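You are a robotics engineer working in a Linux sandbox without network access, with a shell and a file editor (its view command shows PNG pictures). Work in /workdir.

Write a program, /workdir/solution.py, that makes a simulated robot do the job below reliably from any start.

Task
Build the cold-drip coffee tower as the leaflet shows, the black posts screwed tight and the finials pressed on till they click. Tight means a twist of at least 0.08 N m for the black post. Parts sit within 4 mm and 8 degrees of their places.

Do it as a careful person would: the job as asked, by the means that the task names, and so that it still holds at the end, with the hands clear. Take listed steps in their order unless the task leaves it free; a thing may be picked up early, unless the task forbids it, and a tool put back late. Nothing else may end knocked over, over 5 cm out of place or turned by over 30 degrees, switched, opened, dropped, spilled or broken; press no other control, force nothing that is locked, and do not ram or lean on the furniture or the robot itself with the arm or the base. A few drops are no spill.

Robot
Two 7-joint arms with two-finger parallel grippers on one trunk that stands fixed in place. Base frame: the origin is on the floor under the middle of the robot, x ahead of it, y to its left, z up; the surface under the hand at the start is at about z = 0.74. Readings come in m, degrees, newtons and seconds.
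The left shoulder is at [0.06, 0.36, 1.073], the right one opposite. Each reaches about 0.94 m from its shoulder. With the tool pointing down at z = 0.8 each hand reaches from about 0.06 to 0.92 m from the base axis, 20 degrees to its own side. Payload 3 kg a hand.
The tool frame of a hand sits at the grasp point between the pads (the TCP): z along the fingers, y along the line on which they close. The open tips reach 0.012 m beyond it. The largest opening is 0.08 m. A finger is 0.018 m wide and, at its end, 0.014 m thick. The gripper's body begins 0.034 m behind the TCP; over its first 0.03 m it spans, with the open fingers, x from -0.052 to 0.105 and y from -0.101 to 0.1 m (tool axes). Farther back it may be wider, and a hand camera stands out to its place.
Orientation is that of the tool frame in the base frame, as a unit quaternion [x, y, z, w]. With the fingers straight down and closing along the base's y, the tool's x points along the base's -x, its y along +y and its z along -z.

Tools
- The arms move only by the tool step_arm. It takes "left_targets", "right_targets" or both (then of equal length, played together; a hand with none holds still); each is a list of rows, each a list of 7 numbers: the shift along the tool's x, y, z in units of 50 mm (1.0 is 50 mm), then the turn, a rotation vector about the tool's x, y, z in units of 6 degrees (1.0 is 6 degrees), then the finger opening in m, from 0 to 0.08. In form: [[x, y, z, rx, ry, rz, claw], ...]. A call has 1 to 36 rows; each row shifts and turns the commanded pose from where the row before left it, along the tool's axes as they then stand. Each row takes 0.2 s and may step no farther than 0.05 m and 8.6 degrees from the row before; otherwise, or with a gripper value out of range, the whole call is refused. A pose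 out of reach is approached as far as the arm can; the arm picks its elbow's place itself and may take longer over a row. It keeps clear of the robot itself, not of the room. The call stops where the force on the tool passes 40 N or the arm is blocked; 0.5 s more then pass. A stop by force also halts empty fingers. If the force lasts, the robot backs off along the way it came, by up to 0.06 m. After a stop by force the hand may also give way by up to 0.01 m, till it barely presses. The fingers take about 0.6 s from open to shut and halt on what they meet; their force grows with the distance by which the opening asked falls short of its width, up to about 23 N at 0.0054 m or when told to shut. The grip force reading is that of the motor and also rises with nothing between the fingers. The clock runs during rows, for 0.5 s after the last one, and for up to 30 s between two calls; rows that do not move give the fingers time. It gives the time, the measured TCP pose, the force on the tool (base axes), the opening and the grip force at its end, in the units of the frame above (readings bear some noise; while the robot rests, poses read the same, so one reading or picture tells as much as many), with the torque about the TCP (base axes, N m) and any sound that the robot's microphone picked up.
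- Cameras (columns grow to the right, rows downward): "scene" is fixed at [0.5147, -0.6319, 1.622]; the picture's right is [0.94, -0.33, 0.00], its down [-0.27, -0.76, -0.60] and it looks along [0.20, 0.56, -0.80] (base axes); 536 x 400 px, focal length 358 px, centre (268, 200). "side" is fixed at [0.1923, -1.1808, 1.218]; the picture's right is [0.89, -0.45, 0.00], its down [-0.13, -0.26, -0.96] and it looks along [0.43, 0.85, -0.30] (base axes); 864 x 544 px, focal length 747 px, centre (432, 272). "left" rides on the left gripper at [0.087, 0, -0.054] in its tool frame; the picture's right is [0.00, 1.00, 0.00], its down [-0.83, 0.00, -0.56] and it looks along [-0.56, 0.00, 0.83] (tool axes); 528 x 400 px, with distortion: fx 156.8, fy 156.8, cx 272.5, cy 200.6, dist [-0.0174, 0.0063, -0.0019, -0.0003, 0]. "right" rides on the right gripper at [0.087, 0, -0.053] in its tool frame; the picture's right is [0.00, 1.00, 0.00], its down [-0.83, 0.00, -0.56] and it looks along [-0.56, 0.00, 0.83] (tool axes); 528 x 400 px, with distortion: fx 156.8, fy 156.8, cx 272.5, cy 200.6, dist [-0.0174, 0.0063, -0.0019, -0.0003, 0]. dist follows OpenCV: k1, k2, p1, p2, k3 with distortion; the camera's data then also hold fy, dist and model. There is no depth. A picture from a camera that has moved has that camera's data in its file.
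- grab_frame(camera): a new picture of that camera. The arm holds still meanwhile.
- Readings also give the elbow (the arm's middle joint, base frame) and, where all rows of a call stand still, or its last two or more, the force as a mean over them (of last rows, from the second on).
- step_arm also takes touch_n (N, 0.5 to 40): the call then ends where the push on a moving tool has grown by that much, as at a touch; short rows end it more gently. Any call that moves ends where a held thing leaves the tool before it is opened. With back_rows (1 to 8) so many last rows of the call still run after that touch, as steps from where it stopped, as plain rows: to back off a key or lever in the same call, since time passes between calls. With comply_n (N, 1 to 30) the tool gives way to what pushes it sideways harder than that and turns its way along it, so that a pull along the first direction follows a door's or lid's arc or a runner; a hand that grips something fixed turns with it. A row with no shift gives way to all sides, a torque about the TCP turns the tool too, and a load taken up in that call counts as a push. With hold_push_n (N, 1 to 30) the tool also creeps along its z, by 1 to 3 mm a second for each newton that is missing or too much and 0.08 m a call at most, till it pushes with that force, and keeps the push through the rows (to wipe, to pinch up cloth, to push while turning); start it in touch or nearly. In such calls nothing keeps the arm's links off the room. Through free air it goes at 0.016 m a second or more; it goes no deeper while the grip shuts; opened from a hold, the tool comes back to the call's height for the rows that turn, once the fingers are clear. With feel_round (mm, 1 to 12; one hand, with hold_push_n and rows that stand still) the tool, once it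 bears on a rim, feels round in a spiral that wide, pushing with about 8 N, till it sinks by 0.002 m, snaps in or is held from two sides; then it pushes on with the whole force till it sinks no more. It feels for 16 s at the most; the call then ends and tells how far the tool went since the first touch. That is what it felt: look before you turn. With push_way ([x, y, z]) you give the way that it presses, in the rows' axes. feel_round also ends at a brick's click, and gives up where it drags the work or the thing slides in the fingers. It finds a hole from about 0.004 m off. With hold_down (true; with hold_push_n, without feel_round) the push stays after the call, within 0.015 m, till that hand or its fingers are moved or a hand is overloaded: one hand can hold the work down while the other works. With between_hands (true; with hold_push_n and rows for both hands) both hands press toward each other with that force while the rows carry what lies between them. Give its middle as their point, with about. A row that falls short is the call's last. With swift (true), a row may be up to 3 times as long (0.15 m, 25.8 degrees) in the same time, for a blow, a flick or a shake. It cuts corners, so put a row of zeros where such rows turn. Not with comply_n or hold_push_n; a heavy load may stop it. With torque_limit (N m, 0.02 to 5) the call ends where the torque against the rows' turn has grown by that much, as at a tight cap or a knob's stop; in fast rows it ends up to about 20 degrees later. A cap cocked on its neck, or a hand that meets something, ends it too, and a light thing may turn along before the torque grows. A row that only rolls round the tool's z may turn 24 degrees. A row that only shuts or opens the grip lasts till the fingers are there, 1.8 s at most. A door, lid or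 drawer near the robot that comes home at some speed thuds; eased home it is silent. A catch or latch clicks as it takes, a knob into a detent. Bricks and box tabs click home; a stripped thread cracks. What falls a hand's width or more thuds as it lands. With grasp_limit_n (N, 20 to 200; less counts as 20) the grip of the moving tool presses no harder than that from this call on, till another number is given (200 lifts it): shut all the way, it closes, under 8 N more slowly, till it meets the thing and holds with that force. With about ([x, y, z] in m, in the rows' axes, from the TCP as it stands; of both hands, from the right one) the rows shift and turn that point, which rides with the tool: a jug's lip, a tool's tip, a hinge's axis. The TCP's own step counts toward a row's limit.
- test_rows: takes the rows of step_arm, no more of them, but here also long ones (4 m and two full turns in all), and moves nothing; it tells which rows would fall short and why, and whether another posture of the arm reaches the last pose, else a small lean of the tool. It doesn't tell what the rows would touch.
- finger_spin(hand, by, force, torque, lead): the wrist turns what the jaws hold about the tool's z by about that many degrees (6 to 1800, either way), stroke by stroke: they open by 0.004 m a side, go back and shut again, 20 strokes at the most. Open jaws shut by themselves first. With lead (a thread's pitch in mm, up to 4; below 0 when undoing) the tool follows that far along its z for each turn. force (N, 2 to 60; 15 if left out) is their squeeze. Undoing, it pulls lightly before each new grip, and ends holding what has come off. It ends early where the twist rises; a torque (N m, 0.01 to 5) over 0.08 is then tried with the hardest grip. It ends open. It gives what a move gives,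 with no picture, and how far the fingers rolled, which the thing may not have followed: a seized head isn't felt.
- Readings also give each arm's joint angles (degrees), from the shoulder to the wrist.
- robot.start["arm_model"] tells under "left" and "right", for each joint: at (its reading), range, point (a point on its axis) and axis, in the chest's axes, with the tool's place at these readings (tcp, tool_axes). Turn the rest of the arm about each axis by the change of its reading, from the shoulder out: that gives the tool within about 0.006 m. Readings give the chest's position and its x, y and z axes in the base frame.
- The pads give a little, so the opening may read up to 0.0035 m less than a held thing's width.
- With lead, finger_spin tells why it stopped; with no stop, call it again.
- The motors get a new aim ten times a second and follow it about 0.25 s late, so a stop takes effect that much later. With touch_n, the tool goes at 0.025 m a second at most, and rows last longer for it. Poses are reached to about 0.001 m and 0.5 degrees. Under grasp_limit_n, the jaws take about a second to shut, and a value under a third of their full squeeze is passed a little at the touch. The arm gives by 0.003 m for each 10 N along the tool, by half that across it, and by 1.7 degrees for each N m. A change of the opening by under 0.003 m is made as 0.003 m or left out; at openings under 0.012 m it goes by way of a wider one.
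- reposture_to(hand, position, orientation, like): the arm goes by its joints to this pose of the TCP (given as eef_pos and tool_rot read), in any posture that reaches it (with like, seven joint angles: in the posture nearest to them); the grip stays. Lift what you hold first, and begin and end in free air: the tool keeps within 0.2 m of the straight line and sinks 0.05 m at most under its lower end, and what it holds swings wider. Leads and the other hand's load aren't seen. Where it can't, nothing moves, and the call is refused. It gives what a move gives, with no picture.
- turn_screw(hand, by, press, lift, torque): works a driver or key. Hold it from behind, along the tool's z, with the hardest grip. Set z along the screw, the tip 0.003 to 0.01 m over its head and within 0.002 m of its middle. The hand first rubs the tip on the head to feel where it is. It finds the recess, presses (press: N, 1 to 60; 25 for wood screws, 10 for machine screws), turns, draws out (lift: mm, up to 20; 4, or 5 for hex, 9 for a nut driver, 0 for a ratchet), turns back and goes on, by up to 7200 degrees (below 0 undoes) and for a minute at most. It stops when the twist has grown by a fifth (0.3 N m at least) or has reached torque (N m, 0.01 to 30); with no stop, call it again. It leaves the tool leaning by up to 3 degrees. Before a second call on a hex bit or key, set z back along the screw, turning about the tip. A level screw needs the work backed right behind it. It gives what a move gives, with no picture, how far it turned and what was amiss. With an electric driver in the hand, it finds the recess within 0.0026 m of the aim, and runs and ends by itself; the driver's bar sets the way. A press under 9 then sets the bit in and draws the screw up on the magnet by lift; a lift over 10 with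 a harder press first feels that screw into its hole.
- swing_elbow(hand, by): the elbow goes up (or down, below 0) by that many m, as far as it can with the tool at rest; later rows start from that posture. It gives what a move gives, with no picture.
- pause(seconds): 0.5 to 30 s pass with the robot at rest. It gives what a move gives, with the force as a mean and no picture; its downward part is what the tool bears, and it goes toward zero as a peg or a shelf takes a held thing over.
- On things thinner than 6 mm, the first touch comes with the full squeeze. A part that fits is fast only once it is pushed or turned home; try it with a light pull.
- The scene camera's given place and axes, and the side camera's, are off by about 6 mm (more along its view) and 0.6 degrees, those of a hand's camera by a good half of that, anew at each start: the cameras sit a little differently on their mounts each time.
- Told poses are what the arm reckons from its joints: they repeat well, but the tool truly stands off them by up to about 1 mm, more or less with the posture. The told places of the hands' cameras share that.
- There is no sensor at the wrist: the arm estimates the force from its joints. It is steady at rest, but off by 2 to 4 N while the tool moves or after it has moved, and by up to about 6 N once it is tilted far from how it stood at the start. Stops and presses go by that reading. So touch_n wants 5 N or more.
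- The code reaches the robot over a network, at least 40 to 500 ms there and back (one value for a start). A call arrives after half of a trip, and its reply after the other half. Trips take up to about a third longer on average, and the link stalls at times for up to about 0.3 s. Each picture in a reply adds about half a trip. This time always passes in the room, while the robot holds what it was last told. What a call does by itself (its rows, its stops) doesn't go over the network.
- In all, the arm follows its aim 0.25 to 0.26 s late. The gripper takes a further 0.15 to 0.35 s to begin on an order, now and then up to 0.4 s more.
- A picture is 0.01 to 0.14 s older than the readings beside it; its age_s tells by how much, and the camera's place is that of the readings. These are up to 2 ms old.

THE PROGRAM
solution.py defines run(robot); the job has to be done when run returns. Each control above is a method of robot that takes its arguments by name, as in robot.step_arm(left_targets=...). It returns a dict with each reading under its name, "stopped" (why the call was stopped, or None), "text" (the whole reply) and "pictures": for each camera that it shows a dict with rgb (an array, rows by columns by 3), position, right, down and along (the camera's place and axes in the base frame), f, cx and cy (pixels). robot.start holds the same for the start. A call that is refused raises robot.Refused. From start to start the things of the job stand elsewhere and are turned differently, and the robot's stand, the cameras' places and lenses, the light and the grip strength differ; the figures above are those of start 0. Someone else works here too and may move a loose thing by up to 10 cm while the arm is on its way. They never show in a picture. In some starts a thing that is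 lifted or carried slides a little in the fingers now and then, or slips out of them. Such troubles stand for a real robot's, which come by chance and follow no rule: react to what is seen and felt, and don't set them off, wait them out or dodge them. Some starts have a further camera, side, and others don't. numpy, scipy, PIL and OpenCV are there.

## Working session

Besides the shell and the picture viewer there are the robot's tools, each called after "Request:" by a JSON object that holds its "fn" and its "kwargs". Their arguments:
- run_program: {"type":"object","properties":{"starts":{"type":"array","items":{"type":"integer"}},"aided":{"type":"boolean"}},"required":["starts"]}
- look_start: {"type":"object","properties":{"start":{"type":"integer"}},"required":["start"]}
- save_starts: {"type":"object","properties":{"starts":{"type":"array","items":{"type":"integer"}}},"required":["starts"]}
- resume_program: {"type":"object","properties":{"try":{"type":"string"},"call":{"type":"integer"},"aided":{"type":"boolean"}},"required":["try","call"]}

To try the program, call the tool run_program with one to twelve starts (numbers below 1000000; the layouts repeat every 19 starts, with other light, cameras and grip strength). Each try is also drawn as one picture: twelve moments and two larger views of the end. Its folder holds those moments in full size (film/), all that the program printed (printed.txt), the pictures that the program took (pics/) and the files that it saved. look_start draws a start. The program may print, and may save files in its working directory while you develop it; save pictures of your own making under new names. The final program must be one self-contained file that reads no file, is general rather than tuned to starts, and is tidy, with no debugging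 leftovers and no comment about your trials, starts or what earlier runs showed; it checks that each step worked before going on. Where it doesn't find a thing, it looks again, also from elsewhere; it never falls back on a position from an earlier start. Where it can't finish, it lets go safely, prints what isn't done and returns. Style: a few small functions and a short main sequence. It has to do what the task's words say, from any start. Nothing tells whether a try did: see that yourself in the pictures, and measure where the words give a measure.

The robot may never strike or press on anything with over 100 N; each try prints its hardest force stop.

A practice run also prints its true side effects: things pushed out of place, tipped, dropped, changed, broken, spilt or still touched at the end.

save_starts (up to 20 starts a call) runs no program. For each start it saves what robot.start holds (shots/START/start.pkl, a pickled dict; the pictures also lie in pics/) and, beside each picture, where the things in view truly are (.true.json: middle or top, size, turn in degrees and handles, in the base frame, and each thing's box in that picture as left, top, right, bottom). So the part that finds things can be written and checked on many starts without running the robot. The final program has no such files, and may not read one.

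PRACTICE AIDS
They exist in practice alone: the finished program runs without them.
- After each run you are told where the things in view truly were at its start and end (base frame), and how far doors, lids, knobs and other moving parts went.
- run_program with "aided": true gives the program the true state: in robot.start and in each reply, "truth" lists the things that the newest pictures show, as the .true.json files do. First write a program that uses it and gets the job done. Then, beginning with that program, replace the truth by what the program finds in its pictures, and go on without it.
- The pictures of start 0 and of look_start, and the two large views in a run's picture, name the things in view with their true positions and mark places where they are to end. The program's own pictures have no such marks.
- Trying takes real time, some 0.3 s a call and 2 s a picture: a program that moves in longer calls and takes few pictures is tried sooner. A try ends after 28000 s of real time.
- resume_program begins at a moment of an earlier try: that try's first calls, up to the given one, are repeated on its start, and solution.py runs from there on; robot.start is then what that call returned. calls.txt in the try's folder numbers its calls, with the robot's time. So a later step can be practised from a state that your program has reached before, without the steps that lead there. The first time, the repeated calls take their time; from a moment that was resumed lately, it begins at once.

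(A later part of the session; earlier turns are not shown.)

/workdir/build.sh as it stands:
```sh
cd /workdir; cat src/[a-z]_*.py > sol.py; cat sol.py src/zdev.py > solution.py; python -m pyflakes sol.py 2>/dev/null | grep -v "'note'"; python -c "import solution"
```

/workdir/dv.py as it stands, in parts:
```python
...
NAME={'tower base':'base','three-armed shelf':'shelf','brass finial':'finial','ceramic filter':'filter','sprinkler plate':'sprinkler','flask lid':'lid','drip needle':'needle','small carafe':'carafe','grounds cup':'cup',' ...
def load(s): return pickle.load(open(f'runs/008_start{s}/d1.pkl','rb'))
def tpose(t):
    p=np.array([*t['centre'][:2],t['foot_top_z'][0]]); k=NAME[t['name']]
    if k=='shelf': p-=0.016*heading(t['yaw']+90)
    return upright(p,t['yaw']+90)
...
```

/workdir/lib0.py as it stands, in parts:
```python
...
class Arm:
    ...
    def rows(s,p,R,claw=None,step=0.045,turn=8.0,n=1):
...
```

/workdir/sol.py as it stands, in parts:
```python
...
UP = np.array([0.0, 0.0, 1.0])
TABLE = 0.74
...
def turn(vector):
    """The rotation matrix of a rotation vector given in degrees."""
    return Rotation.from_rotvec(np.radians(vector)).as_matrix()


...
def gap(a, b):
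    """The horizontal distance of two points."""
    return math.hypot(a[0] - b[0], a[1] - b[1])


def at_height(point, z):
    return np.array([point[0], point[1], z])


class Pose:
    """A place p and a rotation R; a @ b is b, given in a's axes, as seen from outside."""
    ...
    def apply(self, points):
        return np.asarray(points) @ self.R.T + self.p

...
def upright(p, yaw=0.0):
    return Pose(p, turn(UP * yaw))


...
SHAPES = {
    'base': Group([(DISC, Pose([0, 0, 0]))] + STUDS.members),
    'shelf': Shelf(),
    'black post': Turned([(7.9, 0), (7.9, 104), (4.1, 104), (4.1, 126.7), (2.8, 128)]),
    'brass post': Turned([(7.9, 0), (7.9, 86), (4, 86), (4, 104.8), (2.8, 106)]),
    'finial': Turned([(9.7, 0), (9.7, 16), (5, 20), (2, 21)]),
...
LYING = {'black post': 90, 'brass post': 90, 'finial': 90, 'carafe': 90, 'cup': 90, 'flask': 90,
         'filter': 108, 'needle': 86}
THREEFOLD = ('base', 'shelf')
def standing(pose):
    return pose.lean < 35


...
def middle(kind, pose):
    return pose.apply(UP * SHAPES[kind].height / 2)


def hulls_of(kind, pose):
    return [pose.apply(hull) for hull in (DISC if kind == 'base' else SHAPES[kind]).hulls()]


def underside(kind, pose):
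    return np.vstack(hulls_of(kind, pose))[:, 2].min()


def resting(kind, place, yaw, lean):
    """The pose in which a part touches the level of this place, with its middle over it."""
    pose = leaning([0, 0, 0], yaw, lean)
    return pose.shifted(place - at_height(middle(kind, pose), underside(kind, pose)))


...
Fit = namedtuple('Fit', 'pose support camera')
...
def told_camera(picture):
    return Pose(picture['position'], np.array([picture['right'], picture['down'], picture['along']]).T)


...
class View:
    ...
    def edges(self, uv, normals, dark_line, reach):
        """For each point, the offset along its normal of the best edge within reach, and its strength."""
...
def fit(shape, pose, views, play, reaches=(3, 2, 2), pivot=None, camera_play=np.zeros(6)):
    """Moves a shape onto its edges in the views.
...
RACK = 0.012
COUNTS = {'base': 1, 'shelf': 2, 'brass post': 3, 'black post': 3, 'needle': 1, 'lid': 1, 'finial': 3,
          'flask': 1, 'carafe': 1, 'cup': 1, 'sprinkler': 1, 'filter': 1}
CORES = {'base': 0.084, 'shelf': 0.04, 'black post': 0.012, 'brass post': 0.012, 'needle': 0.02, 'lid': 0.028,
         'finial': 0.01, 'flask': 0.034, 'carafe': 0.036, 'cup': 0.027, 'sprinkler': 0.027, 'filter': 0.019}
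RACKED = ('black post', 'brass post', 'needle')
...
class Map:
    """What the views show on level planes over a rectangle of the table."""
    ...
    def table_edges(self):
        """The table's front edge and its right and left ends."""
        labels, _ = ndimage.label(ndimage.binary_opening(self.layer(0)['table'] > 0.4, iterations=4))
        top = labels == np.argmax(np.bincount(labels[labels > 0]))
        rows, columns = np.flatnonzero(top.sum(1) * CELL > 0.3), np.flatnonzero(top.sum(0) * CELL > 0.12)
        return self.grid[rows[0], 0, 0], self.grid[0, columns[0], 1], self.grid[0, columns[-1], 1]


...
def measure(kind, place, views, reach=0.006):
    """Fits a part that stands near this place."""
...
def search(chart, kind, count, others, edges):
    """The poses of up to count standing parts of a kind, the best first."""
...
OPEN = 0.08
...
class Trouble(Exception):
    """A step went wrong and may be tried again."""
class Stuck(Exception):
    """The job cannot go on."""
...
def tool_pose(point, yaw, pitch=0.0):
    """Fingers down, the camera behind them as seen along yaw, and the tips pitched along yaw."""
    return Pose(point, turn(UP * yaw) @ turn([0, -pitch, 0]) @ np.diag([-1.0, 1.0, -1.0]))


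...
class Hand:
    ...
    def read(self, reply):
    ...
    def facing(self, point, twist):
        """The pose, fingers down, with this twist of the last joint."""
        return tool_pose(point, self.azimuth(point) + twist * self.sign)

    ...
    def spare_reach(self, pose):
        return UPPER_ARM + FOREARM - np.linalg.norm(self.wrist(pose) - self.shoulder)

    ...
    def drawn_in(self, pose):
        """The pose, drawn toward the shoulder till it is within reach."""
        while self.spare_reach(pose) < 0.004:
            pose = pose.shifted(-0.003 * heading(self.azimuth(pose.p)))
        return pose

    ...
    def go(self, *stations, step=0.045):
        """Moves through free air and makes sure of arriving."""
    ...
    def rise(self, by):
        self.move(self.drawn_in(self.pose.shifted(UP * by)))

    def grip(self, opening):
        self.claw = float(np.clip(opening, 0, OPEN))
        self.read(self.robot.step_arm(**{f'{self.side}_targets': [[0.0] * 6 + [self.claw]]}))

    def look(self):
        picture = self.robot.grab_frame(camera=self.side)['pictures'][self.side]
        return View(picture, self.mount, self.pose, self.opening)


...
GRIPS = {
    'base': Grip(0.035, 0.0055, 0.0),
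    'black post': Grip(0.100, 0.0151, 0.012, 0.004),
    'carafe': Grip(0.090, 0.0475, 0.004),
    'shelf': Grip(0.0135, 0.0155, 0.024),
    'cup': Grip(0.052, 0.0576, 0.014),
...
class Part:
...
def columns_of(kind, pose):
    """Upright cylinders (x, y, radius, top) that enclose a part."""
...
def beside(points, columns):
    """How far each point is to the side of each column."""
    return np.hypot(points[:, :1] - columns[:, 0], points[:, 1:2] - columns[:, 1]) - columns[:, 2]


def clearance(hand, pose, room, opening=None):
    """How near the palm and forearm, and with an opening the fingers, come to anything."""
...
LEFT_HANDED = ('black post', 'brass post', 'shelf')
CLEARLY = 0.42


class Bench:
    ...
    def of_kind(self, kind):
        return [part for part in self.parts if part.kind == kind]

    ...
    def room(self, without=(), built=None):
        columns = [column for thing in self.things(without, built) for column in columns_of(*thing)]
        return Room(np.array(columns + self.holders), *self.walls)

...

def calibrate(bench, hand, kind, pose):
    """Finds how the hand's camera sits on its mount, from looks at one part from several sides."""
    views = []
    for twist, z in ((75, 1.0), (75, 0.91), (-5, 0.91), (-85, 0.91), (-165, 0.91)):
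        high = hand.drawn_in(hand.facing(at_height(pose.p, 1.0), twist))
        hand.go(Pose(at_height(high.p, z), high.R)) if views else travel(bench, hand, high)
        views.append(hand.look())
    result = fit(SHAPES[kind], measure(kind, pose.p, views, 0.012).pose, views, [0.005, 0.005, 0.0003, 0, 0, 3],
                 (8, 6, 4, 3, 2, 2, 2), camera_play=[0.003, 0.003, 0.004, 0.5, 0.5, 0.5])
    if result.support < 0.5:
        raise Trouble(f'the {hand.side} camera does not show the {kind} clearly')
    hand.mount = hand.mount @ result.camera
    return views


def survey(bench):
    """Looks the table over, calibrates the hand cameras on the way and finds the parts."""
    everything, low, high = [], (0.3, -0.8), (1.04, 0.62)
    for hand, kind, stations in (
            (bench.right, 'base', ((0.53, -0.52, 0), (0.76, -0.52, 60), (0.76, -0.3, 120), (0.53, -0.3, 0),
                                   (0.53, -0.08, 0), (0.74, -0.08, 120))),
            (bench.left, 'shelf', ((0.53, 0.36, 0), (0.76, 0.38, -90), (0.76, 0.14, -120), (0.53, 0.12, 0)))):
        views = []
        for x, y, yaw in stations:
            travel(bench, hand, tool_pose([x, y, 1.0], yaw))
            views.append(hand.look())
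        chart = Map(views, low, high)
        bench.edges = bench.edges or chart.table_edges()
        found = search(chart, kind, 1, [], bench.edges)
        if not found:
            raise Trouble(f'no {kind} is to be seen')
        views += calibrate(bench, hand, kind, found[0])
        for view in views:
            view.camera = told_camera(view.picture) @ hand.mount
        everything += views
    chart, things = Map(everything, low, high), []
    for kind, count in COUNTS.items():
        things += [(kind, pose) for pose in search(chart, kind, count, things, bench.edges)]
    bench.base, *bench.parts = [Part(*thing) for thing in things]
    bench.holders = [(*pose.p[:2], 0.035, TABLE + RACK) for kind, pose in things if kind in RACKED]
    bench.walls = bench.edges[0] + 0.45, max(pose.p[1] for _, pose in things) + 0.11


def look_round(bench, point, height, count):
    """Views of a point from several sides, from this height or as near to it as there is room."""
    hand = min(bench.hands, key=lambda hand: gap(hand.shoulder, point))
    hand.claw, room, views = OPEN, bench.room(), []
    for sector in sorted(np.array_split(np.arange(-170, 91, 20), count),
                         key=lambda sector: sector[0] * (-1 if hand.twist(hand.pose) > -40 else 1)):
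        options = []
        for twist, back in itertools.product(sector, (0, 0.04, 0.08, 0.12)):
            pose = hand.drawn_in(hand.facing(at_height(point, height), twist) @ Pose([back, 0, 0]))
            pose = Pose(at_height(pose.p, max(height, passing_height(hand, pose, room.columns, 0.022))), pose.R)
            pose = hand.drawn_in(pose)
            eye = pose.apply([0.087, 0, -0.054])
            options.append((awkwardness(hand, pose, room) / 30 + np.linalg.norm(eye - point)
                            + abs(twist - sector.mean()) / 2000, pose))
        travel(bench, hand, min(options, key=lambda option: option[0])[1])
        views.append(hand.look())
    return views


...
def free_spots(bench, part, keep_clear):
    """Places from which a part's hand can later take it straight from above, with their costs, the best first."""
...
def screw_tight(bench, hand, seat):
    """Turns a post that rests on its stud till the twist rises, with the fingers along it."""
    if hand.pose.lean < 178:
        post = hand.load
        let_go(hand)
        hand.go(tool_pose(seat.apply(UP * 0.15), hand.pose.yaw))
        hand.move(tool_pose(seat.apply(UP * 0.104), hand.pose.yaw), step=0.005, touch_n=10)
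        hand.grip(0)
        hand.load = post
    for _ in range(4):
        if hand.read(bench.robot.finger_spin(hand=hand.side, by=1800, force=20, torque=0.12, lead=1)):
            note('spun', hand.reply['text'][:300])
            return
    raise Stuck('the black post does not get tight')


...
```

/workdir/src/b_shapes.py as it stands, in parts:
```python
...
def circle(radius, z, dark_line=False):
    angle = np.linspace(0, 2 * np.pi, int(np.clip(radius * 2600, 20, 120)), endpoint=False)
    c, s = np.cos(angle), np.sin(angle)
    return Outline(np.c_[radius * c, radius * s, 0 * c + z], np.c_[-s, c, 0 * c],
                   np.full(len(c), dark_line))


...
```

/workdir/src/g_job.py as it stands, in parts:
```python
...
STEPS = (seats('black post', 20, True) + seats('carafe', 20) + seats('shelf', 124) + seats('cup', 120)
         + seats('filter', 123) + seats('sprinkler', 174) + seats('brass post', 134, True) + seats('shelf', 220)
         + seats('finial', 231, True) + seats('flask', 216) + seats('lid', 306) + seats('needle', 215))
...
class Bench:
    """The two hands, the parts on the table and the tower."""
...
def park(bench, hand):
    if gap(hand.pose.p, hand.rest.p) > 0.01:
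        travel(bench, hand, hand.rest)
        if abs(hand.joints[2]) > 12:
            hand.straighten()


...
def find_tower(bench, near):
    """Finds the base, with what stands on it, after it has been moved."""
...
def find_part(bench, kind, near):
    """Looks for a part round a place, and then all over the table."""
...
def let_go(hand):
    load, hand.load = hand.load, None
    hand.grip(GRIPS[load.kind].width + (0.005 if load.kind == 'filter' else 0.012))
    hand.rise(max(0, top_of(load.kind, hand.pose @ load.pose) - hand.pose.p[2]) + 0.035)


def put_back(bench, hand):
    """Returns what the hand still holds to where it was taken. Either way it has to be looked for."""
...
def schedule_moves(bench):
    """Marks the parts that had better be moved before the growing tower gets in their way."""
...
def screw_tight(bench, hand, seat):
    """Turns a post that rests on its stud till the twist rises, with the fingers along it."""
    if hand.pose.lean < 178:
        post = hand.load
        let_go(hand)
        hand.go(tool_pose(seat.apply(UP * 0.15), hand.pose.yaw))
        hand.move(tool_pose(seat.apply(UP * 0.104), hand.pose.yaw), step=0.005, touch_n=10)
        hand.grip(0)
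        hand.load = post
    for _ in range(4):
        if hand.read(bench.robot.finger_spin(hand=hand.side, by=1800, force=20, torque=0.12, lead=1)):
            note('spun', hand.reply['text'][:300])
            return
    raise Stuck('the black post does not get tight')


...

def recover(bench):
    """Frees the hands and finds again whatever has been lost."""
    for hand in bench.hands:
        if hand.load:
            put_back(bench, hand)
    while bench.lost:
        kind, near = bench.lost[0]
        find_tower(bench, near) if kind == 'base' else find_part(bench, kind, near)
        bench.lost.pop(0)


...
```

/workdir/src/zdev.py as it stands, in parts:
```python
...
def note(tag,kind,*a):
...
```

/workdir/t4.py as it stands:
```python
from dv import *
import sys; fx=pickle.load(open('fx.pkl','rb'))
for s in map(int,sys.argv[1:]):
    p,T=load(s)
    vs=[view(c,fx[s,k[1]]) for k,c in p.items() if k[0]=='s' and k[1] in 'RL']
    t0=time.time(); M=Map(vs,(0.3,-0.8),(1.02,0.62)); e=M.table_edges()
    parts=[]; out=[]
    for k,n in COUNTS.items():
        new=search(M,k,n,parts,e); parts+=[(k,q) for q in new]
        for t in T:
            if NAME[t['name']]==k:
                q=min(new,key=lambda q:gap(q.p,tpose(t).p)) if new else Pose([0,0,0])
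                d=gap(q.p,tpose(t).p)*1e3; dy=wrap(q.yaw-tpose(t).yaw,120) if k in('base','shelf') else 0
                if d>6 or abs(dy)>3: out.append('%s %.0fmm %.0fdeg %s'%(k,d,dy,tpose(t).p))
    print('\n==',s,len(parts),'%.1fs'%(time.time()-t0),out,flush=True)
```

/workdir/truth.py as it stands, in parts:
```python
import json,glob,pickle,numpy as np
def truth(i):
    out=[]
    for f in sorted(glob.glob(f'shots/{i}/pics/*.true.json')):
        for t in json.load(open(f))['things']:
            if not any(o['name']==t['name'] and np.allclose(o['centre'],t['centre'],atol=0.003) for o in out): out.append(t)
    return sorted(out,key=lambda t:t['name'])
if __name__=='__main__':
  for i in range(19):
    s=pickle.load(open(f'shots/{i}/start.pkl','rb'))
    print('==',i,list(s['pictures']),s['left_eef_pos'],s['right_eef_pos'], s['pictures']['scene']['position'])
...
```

```bash
cd /workdir && python - <<'EOF'
import re
p='src/g_job.py'; s=open(p).read()
old=s[s.index("def recover(bench):"):]
new='''def free_hands(bench):
    """Returns what the hands hold, and draws empty fingers up and open."""
    for hand in bench.hands:
        if hand.load:
            put_back(bench, hand)
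        elif hand.claw < OPEN:
            hand.grip(hand.opening + 0.012)
            hand.rise(0.035)
        hand.claw = OPEN


def persist(bench, action, *arguments):
    """Carries an action out. After trouble, finds again what has been lost and starts it anew."""
    for _ in range(8):
        try:
            while bench.lost:
                kind, near = bench.lost[0]
                find_tower(bench, near) if kind == 'base' else find_part(bench, kind, near)
                bench.lost.pop(0)
            return action(bench, *arguments)
        except Trouble as trouble:
            print(f'Trying again: {trouble}.')
            free_hands(bench)
    raise Stuck('the same step keeps going wrong')


def withdraw(bench):
    try:
        free_hands(bench)
        for hand in bench.hands:
            park(bench, hand)
    except (Trouble, bench.robot.Refused) as trouble:
        print(f'The hands are not clear: {trouble}.')


def run(robot):
    bench = Bench(robot)
    try:
        persist(bench, survey)
        note('survey', '', bench)
        persist(bench, bring_base_near)
        schedule_moves(bench)
        for number in range(len(STEPS)):
            persist(bench, install, number)
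    except (Stuck, Trouble, robot.Refused) as reason:
        print(f'Stopped: {reason}. Not done:', ', '.join(kind for kind, _ in STEPS[len(bench.built):]))
    withdraw(bench)
'''
s=s.replace(old,new)
s=s.replace('''            note('spun', hand.reply['text'][:300])
            return
    raise Stuck''','''            note('spun', hand.reply['text'][:300])
            return
    let_go(hand)
    raise Stuck''')
open(p,'w').write(s)
EOF
sh build.sh; grep -h "finger_spin" runs/010_start57/log.txt | head -8; grep -h finger_spin runs/0{06,09,10}*/log.txt | sed 's/^ *#[0-9]* [0-9]*s//' | cut -c1-170 | sed 's/[0-9.]\+/N/g' | sort | uniq -c
```

```text
   #71 196s finger_spin  {'fingers rolled': 1060.0, 'strokes': 7}
   #72 239s finger_spin the twist at the wrist rose to the torque asked for {'fingers rolled': 364.0, 'strokes': 5}
   #87 321s finger_spin  {'fingers rolled': 1070.0, 'strokes': 7}
   #88 357s finger_spin the twist at the wrist rose to the torque asked for {'fingers rolled': 323.0, 'strokes': 4}
   #105 449s finger_spin  {'fingers rolled': 1030.0, 'strokes': 7}
   #106 494s finger_spin the twist at the wrist rose to the torque asked for {'fingers rolled': 394.0, 'strokes': 5}
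     27  finger_spin  {'fingers rolled': N, 'strokes': N}
      3  finger_spin None {'fingers rolled': N, 'strokes': N} fingers rolled: N / strokes: N
     27  finger_spin the twist at the wrist rose to the torque asked for {'fingers rolled': N, 'strokes': N}
      3  finger_spin the twist at the wrist rose to the torque asked for {'fingers rolled': N, 'strokes': N} fingers rolled: N / strokes: N / stopped: the twist at the wr
```

```bash
cd /workdir && python - <<'EOF'
p='src/g_job.py'; s=open(p).read()
old=s[s.index("def persist(bench"):s.index("def withdraw(bench)")]
new='''def persist(bench, action, *arguments):
    """Finds again what has been lost and carries an action out, anew after any trouble."""
    for attempt in range(8):
        try:
            if attempt:
                free_hands(bench)
            while bench.lost:
                kind, near = bench.lost[0]
                find_tower(bench, near) if kind == 'base' else find_part(bench, kind, near)
                bench.lost.pop(0)
            return action(bench, *arguments)
        except Trouble as trouble:
            print(f'Trying again: {trouble}.')
    raise Stuck('the same step keeps going wrong')


'''
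s=s.replace(old,new)
old=s[s.index("def survey(bench):"):s.index("def look_round(")]
new='''def sweep(bench, hand, kind, stations):
    """Views from the stations (x, y, yaw), and from beside them till a part of this kind is found, on which the
    hand's camera is then calibrated."""
    views = []
    for inward, z in ((0, 1.0), (0.08, 1.04), (0.16, 0.98)):
        for x, y, yaw in stations:
            travel(bench, hand, hand.drawn_in(tool_pose([x, y - hand.sign * inward, z], yaw)))
            views.append(hand.look())
        chart = Map(views, *AREA)
        bench.edges = bench.edges or chart.table_edges()
        for pose in search(chart, kind, 1, [], bench.edges):
            return calibrate(bench, hand, kind, pose, views)
    raise Stuck(f'no {kind} is to be seen')


def survey(bench):
    """Looks the table over and finds the parts."""
    views = sweep(bench, bench.right, 'base', ((0.53, -0.52, 0), (0.76, -0.52, 60), (0.76, -0.3, 120),
                                               (0.53, -0.3, 0), (0.53, -0.08, 0), (0.74, -0.08, 120)))
    views += sweep(bench, bench.left, 'shelf', ((0.53, 0.36, 0), (0.76, 0.38, -90), (0.76, 0.14, -120), (0.53, 0.12, 0)))
    chart, things, missing = Map(views, *AREA), [], []
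    for kind, count in COUNTS.items():
        found = search(chart, kind, count, things, bench.edges)
        things += [(kind, pose) for pose in found]
        missing += [kind] * (count - len(found))
    if 'base' in missing:
        raise Trouble('the base is not to be seen')
    bench.base, *bench.parts = [Part(*thing) for thing in things]
    bench.holders = [(*pose.p[:2], 0.035, TABLE + RACK) for kind, pose in things if kind in RACKED]
    bench.walls = bench.edges[0] + 0.45, max(pose.p[1] for _, pose in things) + 0.11
    bench.lost = [(kind, bench.base.pose.p) for kind in missing]


'''
s=s.replace(old,new)
old=s[s.index("def calibrate(bench"):s.index("def sweep(")]
new='''def calibrate(bench, hand, kind, pose, earlier):
    """Finds how the hand's camera sits on its mount, from looks at one part from several sides.
    Gives the earlier views and the new ones, all set right."""
    views = []
    for twist, z in ((75, 1.0), (75, 0.91), (-5, 0.91), (-85, 0.91), (-165, 0.91)):
        high = hand.drawn_in(hand.facing(at_height(pose.p, 1.0), twist))
        hand.go(Pose(at_height(high.p, z), high.R)) if views else travel(bench, hand, high)
        views.append(hand.look())
    result = fit(SHAPES[kind], measure(kind, pose.p, views, 0.012).pose, views, [0.005, 0.005, 0.0003, 0, 0, 3],
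                 (8, 6, 4, 3, 2, 2, 2), camera_play=[0.003, 0.003, 0.004, 0.5, 0.5, 0.5])
    note('calib', kind, result, pose)
    if result.support < 0.45:
        raise Trouble(f'the {hand.side} camera does not show the {kind} clearly')
    hand.mount = hand.mount @ result.camera
    for view in earlier + views:
        view.camera = told_camera(view.picture) @ hand.mount
    return earlier + views


'''
s=s.replace(old,new)
s=s.replace("CLEARLY = 0.42\n","AREA = (0.3, -0.8), (1.04, 0.62)\nCLEARLY = 0.42\n")
s=s.replace('''        if hand.read(bench.robot.finger_spin(hand=hand.side, by=1800, force=20, torque=0.12, lead=1)):
            note('spun', hand.reply['text'][:300])
''','''        if 'torque' in str(hand.read(bench.robot.finger_spin(hand=hand.side, by=1800, force=20, torque=0.12, lead=1))):
''')
open(p,'w').write(s)
EOF
sh build.sh
cat > fake.py <<'EOF'
# kinematic dry run of the planner on known layouts, no pictures
import sol, sys, pickle, time
from dv import *
from truth import truth
np.set_printoptions(precision=0,suppress=True)
class Fake:
    Refused=KeyboardInterrupt
    def __init__(s,start):
        s.start=dict(start); s.rep=dict(start,stopped=None); s.t=0; s.high={}
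    def step_arm(s,touch_n=None,**kw):
        (k,rows),=kw.items(); side=k.split('_')[0]; assert 1<=len(rows)<=36
        P=Pose(s.rep[side+'_eef_pos'],Rotation.from_quat(s.rep[side+'_tool_rot']).as_matrix())
        for r in rows:
            assert np.linalg.norm(r[:3])<=1 and np.linalg.norm(r[3:6])*6<=8.6,r
            P=P@Pose(np.array(r[:3])*.05,turn(np.array(r[3:6])*6)); s.check(side,P,r[6])
        s.t+=.2*len(rows)+.8
        op=rows[-1][6] or (GRIPS[s.cur.kind].width if s.cur else 0)
        s.rep=dict(s.rep,**{side+'_eef_pos':P.p,side+'_tool_rot':Rotation.from_matrix(P.R).as_quat(),side+'_opening':op})
        return s.rep
    def finger_spin(s,**kw): return dict(s.rep,stopped='torque')
    def check(s,side,P,op):
        h=getattr(s.b,side); c=clearance(h,P,s.b.room([s.cur])._replace(back=9,left=9)); lc=9
        if h.load and s.flying:
            pts=np.vstack(hulls_of(h.load.kind,P@h.load.pose))[::3]; cols=s.b.room().columns; cols=cols[cols[:,3]>s.floor+.003]
            lc=np.maximum(beside(pts,cols),pts[:,2:]-cols[:,3]).min()
        if h.spare_reach(P)<0.002 or not -200<h.twist(P)<110 or c<0.003 or lc<0.004: k=s.cur.kind if s.cur else ''; s.bad[k]=np.minimum(s.bad.get(k,99),[h.spare_reach(P)*1e3,155-abs(h.twist(P)+45),c*1e3,lc*1e3])
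_take=sol.take
def take(bench,part,plan):
    F.cur=part; _take(bench,part,plan)
_travel=sol.travel
def travel(bench,hand,goal):
    if hand.load: F.flying=True; F.floor=underside(hand.load.kind,hand.pose@hand.load.pose)
    t=time.process_time(); _travel(bench,hand,goal); F.flying=False; F.cpu=max(F.cpu,time.process_time()-t)
def lower(h,tool,e): h.go(tool); return 0
def note(tag,kind,*a):
    if a and isinstance(a[0],Plan):
        p=a[0]
        if tag!='plan' or p.cost>2.2: LOG.append('%s %s %.1f%s'%(tag,kind,p.cost,(' p%.0f'%(180-p.put.lean) if p.put else '')+(' %s%.0fmm'%(p.hand.side[0],gap(p.put.p,p.take.p)*1e3) if tag!='plan' and p.put else '')))
class V:
    def cover(s,h): pass
sol.take=take; sol.travel=travel; sol.lower=lower; sol.note=note; sol.press_finial=lambda *a:0; Hand.look=lambda s:V()
sol.Map=lambda *a:0; sol.search=lambda *a:[B.base.pose]; sol.locate=lambda sh,ps,*a:Fit(ps[len(ps)//2],1,None)
def find_part(bench,kind,near):
    p=F.cur; sol.look_round(bench,near,.96,3); k=p.kind
    p.pose=upright(at_height(p.pose.p,TABLE)) if standing(p.pose) else resting(k,at_height(middle(k,p.pose),TABLE),p.pose.yaw,LYING[k]); bench.parts.append(p)
sol.find_part=find_part
FRONT={0:.48,1:.49,2:.49,3:.39,4:.44,5:.38,6:.48,10:.49,11:.49,13:.38}
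import os
def layout(i,rng):
    T=truth(i); parts=[Part(NAME[t['name']],tpose(t) if NAME[t['name']] in THREEFOLD else Pose(tpose(t).p)) for t in T]
    bl=sorted([p for p in parts if p.kind=='black post'],key=lambda p:p.pose.p[0]); parts.append(Part('black post',Pose(2*bl[1].pose.p-bl[0].pose.p)))
    front=FRONT.get(i,min(p.pose.p[0] for p in parts)-.04)
    while sum(p.kind=='finial' for p in parts)<3:
        q=np.array([front+rng.uniform(.05,.38),rng.uniform(-.55,-.05),.74])
        if all(gap(q,p.pose.p)>CORES[p.kind]+.05+.04*(p.kind=='shelf') for p in parts): parts.append(Part('finial',Pose(q)))
    return parts,front
RAD={'base':.084,'shelf':.077,'carafe':.038,'flask':.036,'cup':.029,'sprinkler':.029,'lid':.028,'filter':.02,'finial':.01,'needle':.027}
def random_layout(rng):
  while True:
    front=rng.uniform(.38,.49); b=np.array([front+rng.uniform(.2,.32),rng.uniform(-.2,.055),.74])
    parts=[Part('base',upright(b,rng.uniform(0,360)))]; c=b+[rng.uniform(-.12,.08),rng.uniform(.35,.44),.012]; R=upright(c,rng.uniform(-30,10))
    parts+=[Part(k,Pose(R.apply([x,y,0]))) for k,y in(('brass post',-.026),('black post',.026)) for x in(-.06,0,.06)]
    for k,n in COUNTS.items():
        if k in('base','brass post','black post'): continue
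        for _ in range(n):
            for t in range(200):
                y=rng.uniform(0,.3) if k=='shelf' else rng.uniform(-.29,-.15) if k=='needle' else rng.uniform(-.5,.15)
                q=np.array([b[0]+rng.uniform(-.16,.08) if k=='needle' else front+rng.uniform(.045,.42),b[1]+y,.74])
                if all(gap(q,p.pose.p)>RAD.get(p.kind,.025)+RAD[k]+.022+.02*(p.kind=='base') for p in parts) and gap(q,(.06,.36 if k=='shelf' else -.36))<(.83 if k=='shelf' else .89):
                    parts.append(Part(k,upright(q+UP*.012*(k=='needle'),rng.uniform(0,360)*(k=='shelf')))); break
    if len(parts)==19: return parts,front
def topple(B,rng,kind):
    p=B.of_kind(kind)[0]
    for t in range(500):
        q=resting(kind,at_height(p.pose.p,TABLE)+np.r_[rng.normal(0,.07,2),0],rng.uniform(0,360),LYING[kind]); c=np.array(columns_of(kind,q))
        if (beside(c,B.room([p]).columns)-c[:,2:3]).min()>.002 and c[:,0].min()>B.edges[0]+.01 and c[:,0].max()<B.edges[0]+.44: p.pose=q; LOG.append('[%s falls]'%kind); return
if __name__=='__main__':
  FALL=os.environ.get('FALL')
  for i in map(int,sys.argv[1:]):
    rng=np.random.default_rng(i); LOG=[]; t0=time.time()
    parts,front=layout(i%19,rng) if i<1000 else random_layout(rng)
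    F=Fake(pickle.load(open(f'shots/{i%19}/start.pkl','rb'))); B=F.b=Bench(F); F.cur=None; F.bad={}; F.flying=False; F.cpu=0
    B.base=[p for p in parts if p.kind=='base'][0]; B.parts=[p for p in parts if p is not B.base]; B.edges=(front,min(p.pose.p[1] for p in parts)-.1,.6)
    B.holders=[(*p.pose.p[:2],.035,.752) for p in B.parts if p.kind in RACKED]; B.walls=front+.45,max(p.pose.p[1] for p in parts)+.11
    fall=rng.choice([n for n,(k,_) in enumerate(STEPS) if k in LYING]) if FALL else -1
    try:
        sol.persist(B,sol.bring_base_near); sol.schedule_moves(B)
        for n in range(len(STEPS)):
            if n==fall: topple(B,rng,STEPS[n][0])
            sol.persist(B,sol.install,n)
        sol.withdraw(B)
    except Exception as e:
        import traceback; LOG.append('EXC %r %s'%(e,traceback.format_exc().split('\n')[-4:-2] if not isinstance(e,Stuck) else ''))
    print(i,'%.0fs cpu%.0f/%.1f'%(F.t,time.time()-t0,F.cpu),'; '.join(LOG),F.bad or '',flush=True)
EOF
export OMP_NUM_THREADS=1; (timeout 500 python fake.py 0 1 2 > f1.txt 2>&1 &) ; timeout 500 python fake.py 3 4 5; cat f1.txt
```

```text
3 390s cpu16/1.3  
4 408s cpu15/1.0 slide base 0.3 p0 l58mm 
5 405s cpu15/1.2 slide base 0.1 p0 l36mm; plan lid 2.6 p21 
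0 409s cpu14/1.2 slide base 0.0 p0 l81mm 
1 453s cpu17/1.1 aside carafe 0.0 p0 r480mm; slide base 0.6 p0 r130mm; plan sprinkler 2.7 p21; aside shelf 1.8 p14 l180mm 
```

```bash
cd /workdir && export OMP_NUM_THREADS=1; (timeout 550 python fake.py 2 6 7 8 9 10 11 $(seq 1000 1015) > f1.txt 2>&1 &) ; timeout 550 python fake.py 12 13 14 15 16 17 18 $(seq 1016 1030); sleep 20; cat f1.txt
```

```text
12 386s cpu17/1.5  
13 374s cpu16/1.3  
14 406s cpu15/1.0 slide base 0.1 p0 l22mm 
15 375s cpu16/1.7  
16 416s cpu18/1.1 aside finial 2.3 p21 r340mm; aside filter 1.9 p14 r100mm 
17 398s cpu16/1.2 slide base 0.1 p0 r36mm 
18 436s cpu16/1.0 aside shelf 0.0 p0 r63mm; slide base 0.2 p0 r166mm; aside carafe 1.6 p14 r209mm; plan finial 2.6 p21; plan finial 3.9 p14 
1016 414s cpu19/1.0 slide base 0.3 p0 r36mm; aside finial 0.4 p0 r215mm 
1017 435s cpu21/1.1 aside flask 0.0 p0 r226mm; slide base 0.3 p0 l80mm; aside finial 0.0 p0 l288mm 
1018 406s cpu16/1.1 aside cup 3.1 p28 r341mm; plan carafe 3.5 p0 
1019 420s cpu19/1.3 slide base 0.1 p0 r14mm; aside finial 1.5 p7 r279mm 
1020 410s cpu16/1.2 slide base 0.0 p0 l99mm; plan filter 3.0 p0 
1021 385s cpu13/0.8  
1022 408s cpu14/0.9 slide base 0.0 p0 l28mm 
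1023 385s cpu14/1.1  
1024 393s cpu14/1.0 slide base 0.3 p0 r28mm 
1025 438s cpu18/1.1 aside finial 0.0 p0 r251mm; slide base 1.0 p0 r136mm; plan shelf 2.7 p0; aside filter 5.0 p49 r243mm 
1026 419s cpu16/1.3 aside shelf 0.0 p0 r122mm; slide base 0.0 p0 r72mm 
1027 387s cpu14/1.2  
1028 421s cpu18/1.1 slide base 0.3 p0 r42mm; plan finial 27.5 p14; aside flask 0.0 p0 r117mm 
1029 0s cpu5/0.0 EXC Stuck('there is no room to bring the base within reach')  
1030 429s cpu20/1.2 aside finial 1.5 p7 r316mm; aside filter 0.0 p0 l286mm 
2 426s cpu15/0.8 slide base 0.0 p0 r10mm; aside carafe 2.3 p21 r310mm; plan lid 2.7 p14 
6 470s cpu27/1.2 aside sprinkler 0.0 p0 r181mm; slide base 1.0 p0 r133mm; aside carafe 1.8 p14 r412mm; aside finial 2.9 p28 r165mm; aside finial 3.1 p28 r128mm 
7 405s cpu17/1.2 slide base 0.0 p0 l28mm; plan finial 4.7 p0 {'finial': array([99., 65.,  3., 14.])}
8 406s cpu15/0.9 aside finial 2.0 p14 r172mm 
9 397s cpu19/0.9 aside finial 1.8 p7 r260mm; plan finial 2.6 p21 
10 448s cpu16/1.2 slide base 0.0 p0 l85mm; aside filter 5.8 p42 r244mm; plan cup 2.6 p21 
11 452s cpu17/0.9 aside cup 0.0 p0 r228mm; aside finial 0.0 p0 r442mm; slide base 0.2 p0 r184mm; aside carafe 2.4 p21 r226mm; plan flask 2.4 p21 
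1000 440s cpu23/1.1 aside finial 0.0 p0 l100mm; slide base 0.6 p0 r64mm; aside finial 0.4 p0 r85mm; plan shelf 3.3 p0 
1001 426s cpu18/1.1 slide base 0.1 p0 l63mm; aside lid 0.2 p0 r310mm 
1002 379s cpu14/0.9  
1003 403s cpu27/1.1 aside sprinkler 13.3 p0 r171mm; aside finial 3.0 p28 r72mm {'sprinkler': array([99., 99., -1., 29.])}
1004 379s cpu18/1.1 aside finial 0.2 p0 r160mm 
1005 409s cpu14/1.2 slide base 0.1 p0 l86mm 
1006 430s cpu16/1.1 slide base 0.5 p0 l71mm; aside shelf 1.9 p14 l191mm 
1007 404s cpu16/1.3 slide base 0.1 p0 r22mm 
1008 425s cpu15/1.2 aside shelf 0.0 p0 r181mm; slide base 0.4 p0 r89mm 
1009 426s cpu16/0.9 aside finial 0.0 p0 r184mm; slide base 0.3 p0 l64mm; plan lid 2.6 p21 
1010 384s cpu14/1.0  
1011 403s cpu15/1.3 slide base 0.1 p0 l78mm 
1012 432s cpu14/1.1 aside shelf 0.0 p0 r82mm; slide base 1.1 p0 l94mm 
1013 374s cpu14/1.1  
```

```bash
cd /workdir && export OMP_NUM_THREADS=1; (timeout 550 python t4.py 19 20 21 22 23 24 25 29 30 32 > f1.txt 2>&1 &) ; FALL=1 timeout 450 python fake.py $(seq 0 18); cat f1.txt
```

```text
0 429s cpu25/1.3 slide base 0.0 p0 l81mm; [filter falls]; plan filter inf; aside filter 2.1 p38 r27mm 
1 492s cpu19/1.0 aside carafe 0.0 p0 r480mm; slide base 0.6 p0 r130mm; plan sprinkler 2.7 p21; [brass post falls]; plan brass post inf; aside brass post 1.8 p14 l270mm; plan brass post inf; aside brass post 3.0 p48 l9mm; aside shelf 1.8 p14 l180mm 
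2 386s cpu17/0.8 slide base 0.0 p0 r10mm; aside carafe 2.3 p21 r310mm; [brass post falls]; plan brass post inf; aside brass post 1.0 p7 l296mm; plan brass post inf; aside brass post 0.0 p0 l20mm; plan brass post inf; aside brass post 0.0 p0 l0mm; plan brass post inf; aside brass post 0.0 p0 l0mm; plan brass post inf; aside brass post 0.0 p0 l0mm; plan brass post inf; aside brass post 0.0 p0 l0mm; plan brass post inf; aside brass post 0.0 p0 l0mm; plan brass post inf; aside brass post 0.0 p0 l0mm; plan brass post inf; aside brass post 0.0 p0 l0mm; plan brass post inf; aside brass post 0.0 p0 l0mm; EXC Stuck('there is no safe way to fetch the brass post')  
3 440s cpu20/1.3 [finial falls]; plan finial inf; aside finial 0.5 p7 r221mm; plan finial inf; aside finial 2.0 p17 l5mm 
4 443s cpu16/1.0 slide base 0.3 p0 l58mm; [finial falls]; plan finial inf; aside finial 2.4 p24 l5mm 
5 360s cpu21/0.7 slide base 0.1 p0 l36mm; [brass post falls]; plan brass post inf; aside brass post 0.4 p0 l46mm; plan brass post inf; aside brass post 0.1 p0 l0mm; plan brass post inf; aside brass post 0.1 p0 l0mm; plan brass post inf; aside brass post 0.1 p0 l0mm; plan brass post inf; aside brass post 0.1 p0 l0mm; plan brass post inf; aside brass post 0.1 p0 l0mm; plan brass post inf; aside brass post 0.1 p0 l0mm; plan brass post inf; aside brass post 0.1 p0 l0mm; plan brass post inf; aside brass post 0.1 p0 l0mm; plan brass post inf; aside brass post 0.1 p0 l0mm; EXC Stuck('there is no safe way to fetch the brass post')  
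6 402s cpu24/0.9 aside sprinkler 0.0 p0 r181mm; slide base 1.0 p0 r133mm; aside carafe 1.8 p14 r412mm; [brass post falls]; plan brass post inf; aside brass post 1.1 p0 l294mm; plan brass post inf; aside brass post 0.0 p0 l0mm; plan brass post inf; aside brass post 0.0 p0 l0mm; plan brass post inf; aside brass post 0.0 p0 l0mm; plan brass post inf; aside brass post 0.0 p0 l0mm; plan brass post inf; aside brass post 0.0 p0 l0mm; plan brass post inf; aside brass post 0.0 p0 l0mm; plan brass post inf; aside brass post 0.0 p0 l0mm; plan brass post inf; aside brass post 0.0 p0 l0mm; plan brass post inf; aside brass post 0.0 p0 l0mm; EXC Stuck('there is no safe way to fetch the brass post')  
7 452s cpu19/1.2 slide base 0.0 p0 l28mm; [finial falls]; plan finial inf; aside finial 0.1 p7 r0mm; plan finial inf; aside finial 2.1 p17 l5mm 
8 431s cpu16/1.0 [brass post falls]; aside finial 2.0 p14 r172mm; plan brass post inf; aside brass post 3.2 p41 r99mm 
9 501s cpu24/0.9 aside finial 1.8 p7 r260mm; [brass post falls]; plan brass post inf; aside brass post 1.5 p7 l420mm; plan brass post inf; aside brass post 0.5 p7 r112mm; plan brass post inf; aside brass post 0.0 p0 l59mm; plan brass post inf; aside brass post 1.6 p48 r9mm; plan finial 2.6 p21 
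10 476s cpu20/1.0 slide base 0.0 p0 l85mm; aside filter 5.8 p42 r244mm; plan cup 2.6 p21; [finial falls]; plan finial inf; aside flask 0.0 p0 r241mm; plan finial inf; aside finial 2.8 p24 r6mm 
11 484s cpu20/1.0 aside cup 0.0 p0 r228mm; aside finial 0.0 p0 r442mm; slide base 0.2 p0 r184mm; aside carafe 2.4 p21 r226mm; [finial falls]; plan finial inf; aside finial 0.2 p0 r59mm; plan finial inf; aside finial 3.3 p24 r6mm; plan flask 2.4 p21 
12 420s cpu18/1.3 [black post falls]; plan black post inf; aside black post 1.2 p0 l217mm; plan black post inf; aside black post 3.2 p48 l74mm 
13 392s cpu17/1.3 [flask falls]; plan flask inf; aside flask 1.1 p48 r108mm 
14 485s cpu24/1.1 slide base 0.1 p0 l22mm; [flask falls]; plan flask inf; aside flask 0.6 p0 r160mm; plan flask inf; aside flask 0.0 p0 r0mm; plan flask inf; aside flask 0.0 p0 r0mm; plan flask inf; aside flask 0.0 p0 r0mm; plan flask inf; aside flask 0.0 p0 r0mm; plan flask inf; aside flask 0.0 p0 r0mm; plan flask inf; aside flask 0.0 p0 r0mm; plan flask inf; aside flask 0.0 p0 r0mm; plan flask inf; aside flask 0.0 p0 r0mm; plan flask inf; aside flask 0.0 p0 r0mm; EXC Stuck('there is no safe way to fetch the flask')  
15 392s cpu15/1.3 [finial falls]; plan finial inf; aside finial 2.0 p17 r27mm 
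16 270s cpu18/0.6 aside finial 2.3 p21 r340mm; [cup falls]; plan cup inf; aside cup 0.3 p0 r40mm; plan cup inf; aside cup 0.0 p0 r0mm; plan cup inf; aside cup 0.0 p0 r0mm; plan cup inf; aside cup 0.0 p0 r0mm; plan cup inf; aside cup 0.0 p0 r0mm; plan cup inf; aside cup 0.0 p0 r0mm; plan cup inf; aside cup 0.0 p0 r0mm; plan cup inf; aside cup 0.0 p0 r0mm; plan cup inf; aside cup 0.0 p0 r0mm; plan cup inf; aside cup 0.0 p0 r0mm; EXC Stuck('there is no safe way to fetch the cup')  
17 65s cpu3/0.8 slide base 0.1 p0 r36mm; [black post falls]; plan black post inf; aside black post inf; EXC Stuck('there is no way to move the black post')  
18 271s cpu9/0.8 aside shelf 0.0 p0 r63mm; slide base 0.2 p0 r166mm; aside carafe 1.6 p14 r209mm; [brass post falls]; plan brass post inf; aside brass post inf; EXC Stuck('there is no way to move the brass post')  

== 19 19 11.1s []

== 20 19 10.9s []

== 21 19 5.0s []

== 22 19 5.9s []

== 23 19 5.2s ['carafe 60mm 0deg [ 0.74 -0.22  0.74]', 'carafe 96mm 0deg [ 0.7  -0.23  0.74]']

== 24 19 4.9s ['carafe 68mm 0deg [ 0.8  -0.18  0.74]', 'carafe 77mm 0deg [ 0.8  -0.17  0.74]']

== 25 19 5.3s ['carafe 62mm 0deg [ 0.92 -0.34  0.74]']

== 29 19 5.1s []

== 30 19 5.1s []

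== 32 19 5.1s []
1015 394s cpu28/1.3 aside lid 2.6 p21 l342mm 
```

```bash
cd /workdir && cat plot.py && cat > t15.py <<'EOF'
import fake,sys
from fake import *
import fake as K
def state(i):
    rng=np.random.default_rng(i); K.LOG=[]
    parts,front=layout(i%19,rng) if i<1000 else random_layout(rng)
    F=K.F=Fake(pickle.load(open(f'shots/{i%19}/start.pkl','rb'))); B=K.B=F.b=Bench(F); F.cur=None; F.bad={}; F.flying=False; F.cpu=0
    B.base=[p for p in parts if p.kind=='base'][0]; B.parts=[p for p in parts if p is not B.base]; B.edges=(front,min(p.pose.p[1] for p in parts)-.1,.6)
    B.holders=[(*p.pose.p[:2],.035,.752) for p in B.parts if p.kind in RACKED]; B.walls=front+.45,max(p.pose.p[1] for p in parts)+.11
    fall=rng.choice([n for n,(k,_) in enumerate(STEPS) if k in LYING])
    try:
        sol.persist(B,sol.bring_base_near); sol.schedule_moves(B)
        for n in range(len(STEPS)):
            if n==fall: topple(B,rng,STEPS[n][0])
            sol.persist(B,sol.install,n)
            if n>fall+2: break
    except Stuck as e: print(e)
    return B
def draw(B,spots=()):
    im=np.full((600,900,3),255,np.uint8); f=lambda x,y:(int(450-y*700),int(760-x*700))
    for x,y,r,t in sorted(B.room().columns.tolist(),key=lambda c:c[3]):
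        g=int(np.clip(230-(t-.74)*900,0,230)); cv2.circle(im,f(x,y),int(r*700),(g,g,g),-1)
    for p in B.parts:
        cv2.putText(im,p.kind[:5],f(*p.pose.p[:2]),0,.45,(0,0,255))
    for h in B.hands:
        for r in(.35,.77,.82): cv2.circle(im,f(*h.shoulder[:2]),int(r*700),(255,150,0))
    cv2.line(im,f(B.edges[0],-1),f(B.edges[0],1),(0,160,0)); cv2.line(im,f(B.walls[0],-1),f(B.walls[0],1),(0,160,0)); cv2.line(im,f(0,B.walls[1]),f(1,B.walls[1]),(0,160,0))
    for c,s in spots: cv2.drawMarker(im,f(*s[:2]),(200,0,200),0,8)
    return im
if __name__=='__main__':
    ims=[]
    for i in map(int,sys.argv[1:]):
        B=state(i); p=[p for p in B.parts if not standing(p.pose)]
        sp=sol.free_spots(B,p[0],()) if p else ()
        print(i,[(q.kind,q.pose.p*1e3,round(q.pose.yaw)) for q in p],len(sp)); ims.append(cv2.resize(draw(B,sp),None,fx=.75,fy=.75,interpolation=cv2.INTER_AREA))
    cv2.imwrite('pics/fall.png',np.vstack([np.hstack(ims[i:i+2]) for i in range(0,len(ims),2)]))
EOF
OMP_NUM_THREADS=1 python t15.py 2 14 17 18
```

```text
import sys
from fake import *
def draw(i,parts,front,S=700):
    im=np.full((int(.75*S),int(1.4*S),3),255,np.uint8)
    def px(p): return (int((0.65-p[1])*S),int((1.05-p[0])*S))
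    for sh,c in (((.06,.36),(0,0,255)),((.06,-.36),(255,0,0))):
        cv2.circle(im,px(sh),int(.8*S),c,1); cv2.circle(im,px(sh),int(.9*S),c,1)
    cv2.line(im,px((front,1)),px((front,-1)),(0,0,0),1)
    for p in parts:
        for col in columns_of(p.kind,p.pose): cv2.circle(im,px(col),int(col[2]*S),(0,120,0),1)
        if p.kind not in('black post','brass post'): cv2.putText(im,p.kind[:5],px(p.pose.p),0,.4,(0,0,0),1)
    cv2.putText(im,str(i),(10,30),0,1,(0,0,0),2)
    return im
if __name__=='__main__':
    ims=[draw(i,*layout(i%19,np.random.default_rng(i)),S=480) for i in map(int,sys.argv[1:])]
    while len(ims)%3: ims.append(ims[0]*0)
    cv2.imwrite('pics/lay.png',np.vstack([np.hstack(ims[k:k+3]) for k in range(0,len(ims),3)]))
there is no safe way to fetch the brass post
2 [('brass post', array([855., 270., 748.]), 174)] 6
there is no safe way to fetch the flask
14 [('flask', array([ 753., -258.,  776.]), -172)] 6
there is no way to move the black post
17 [('black post', array([483., 452., 748.]), 2)] 0
there is no way to move the brass post
18 [('brass post', array([886., 348., 748.]), -98)] 2
```

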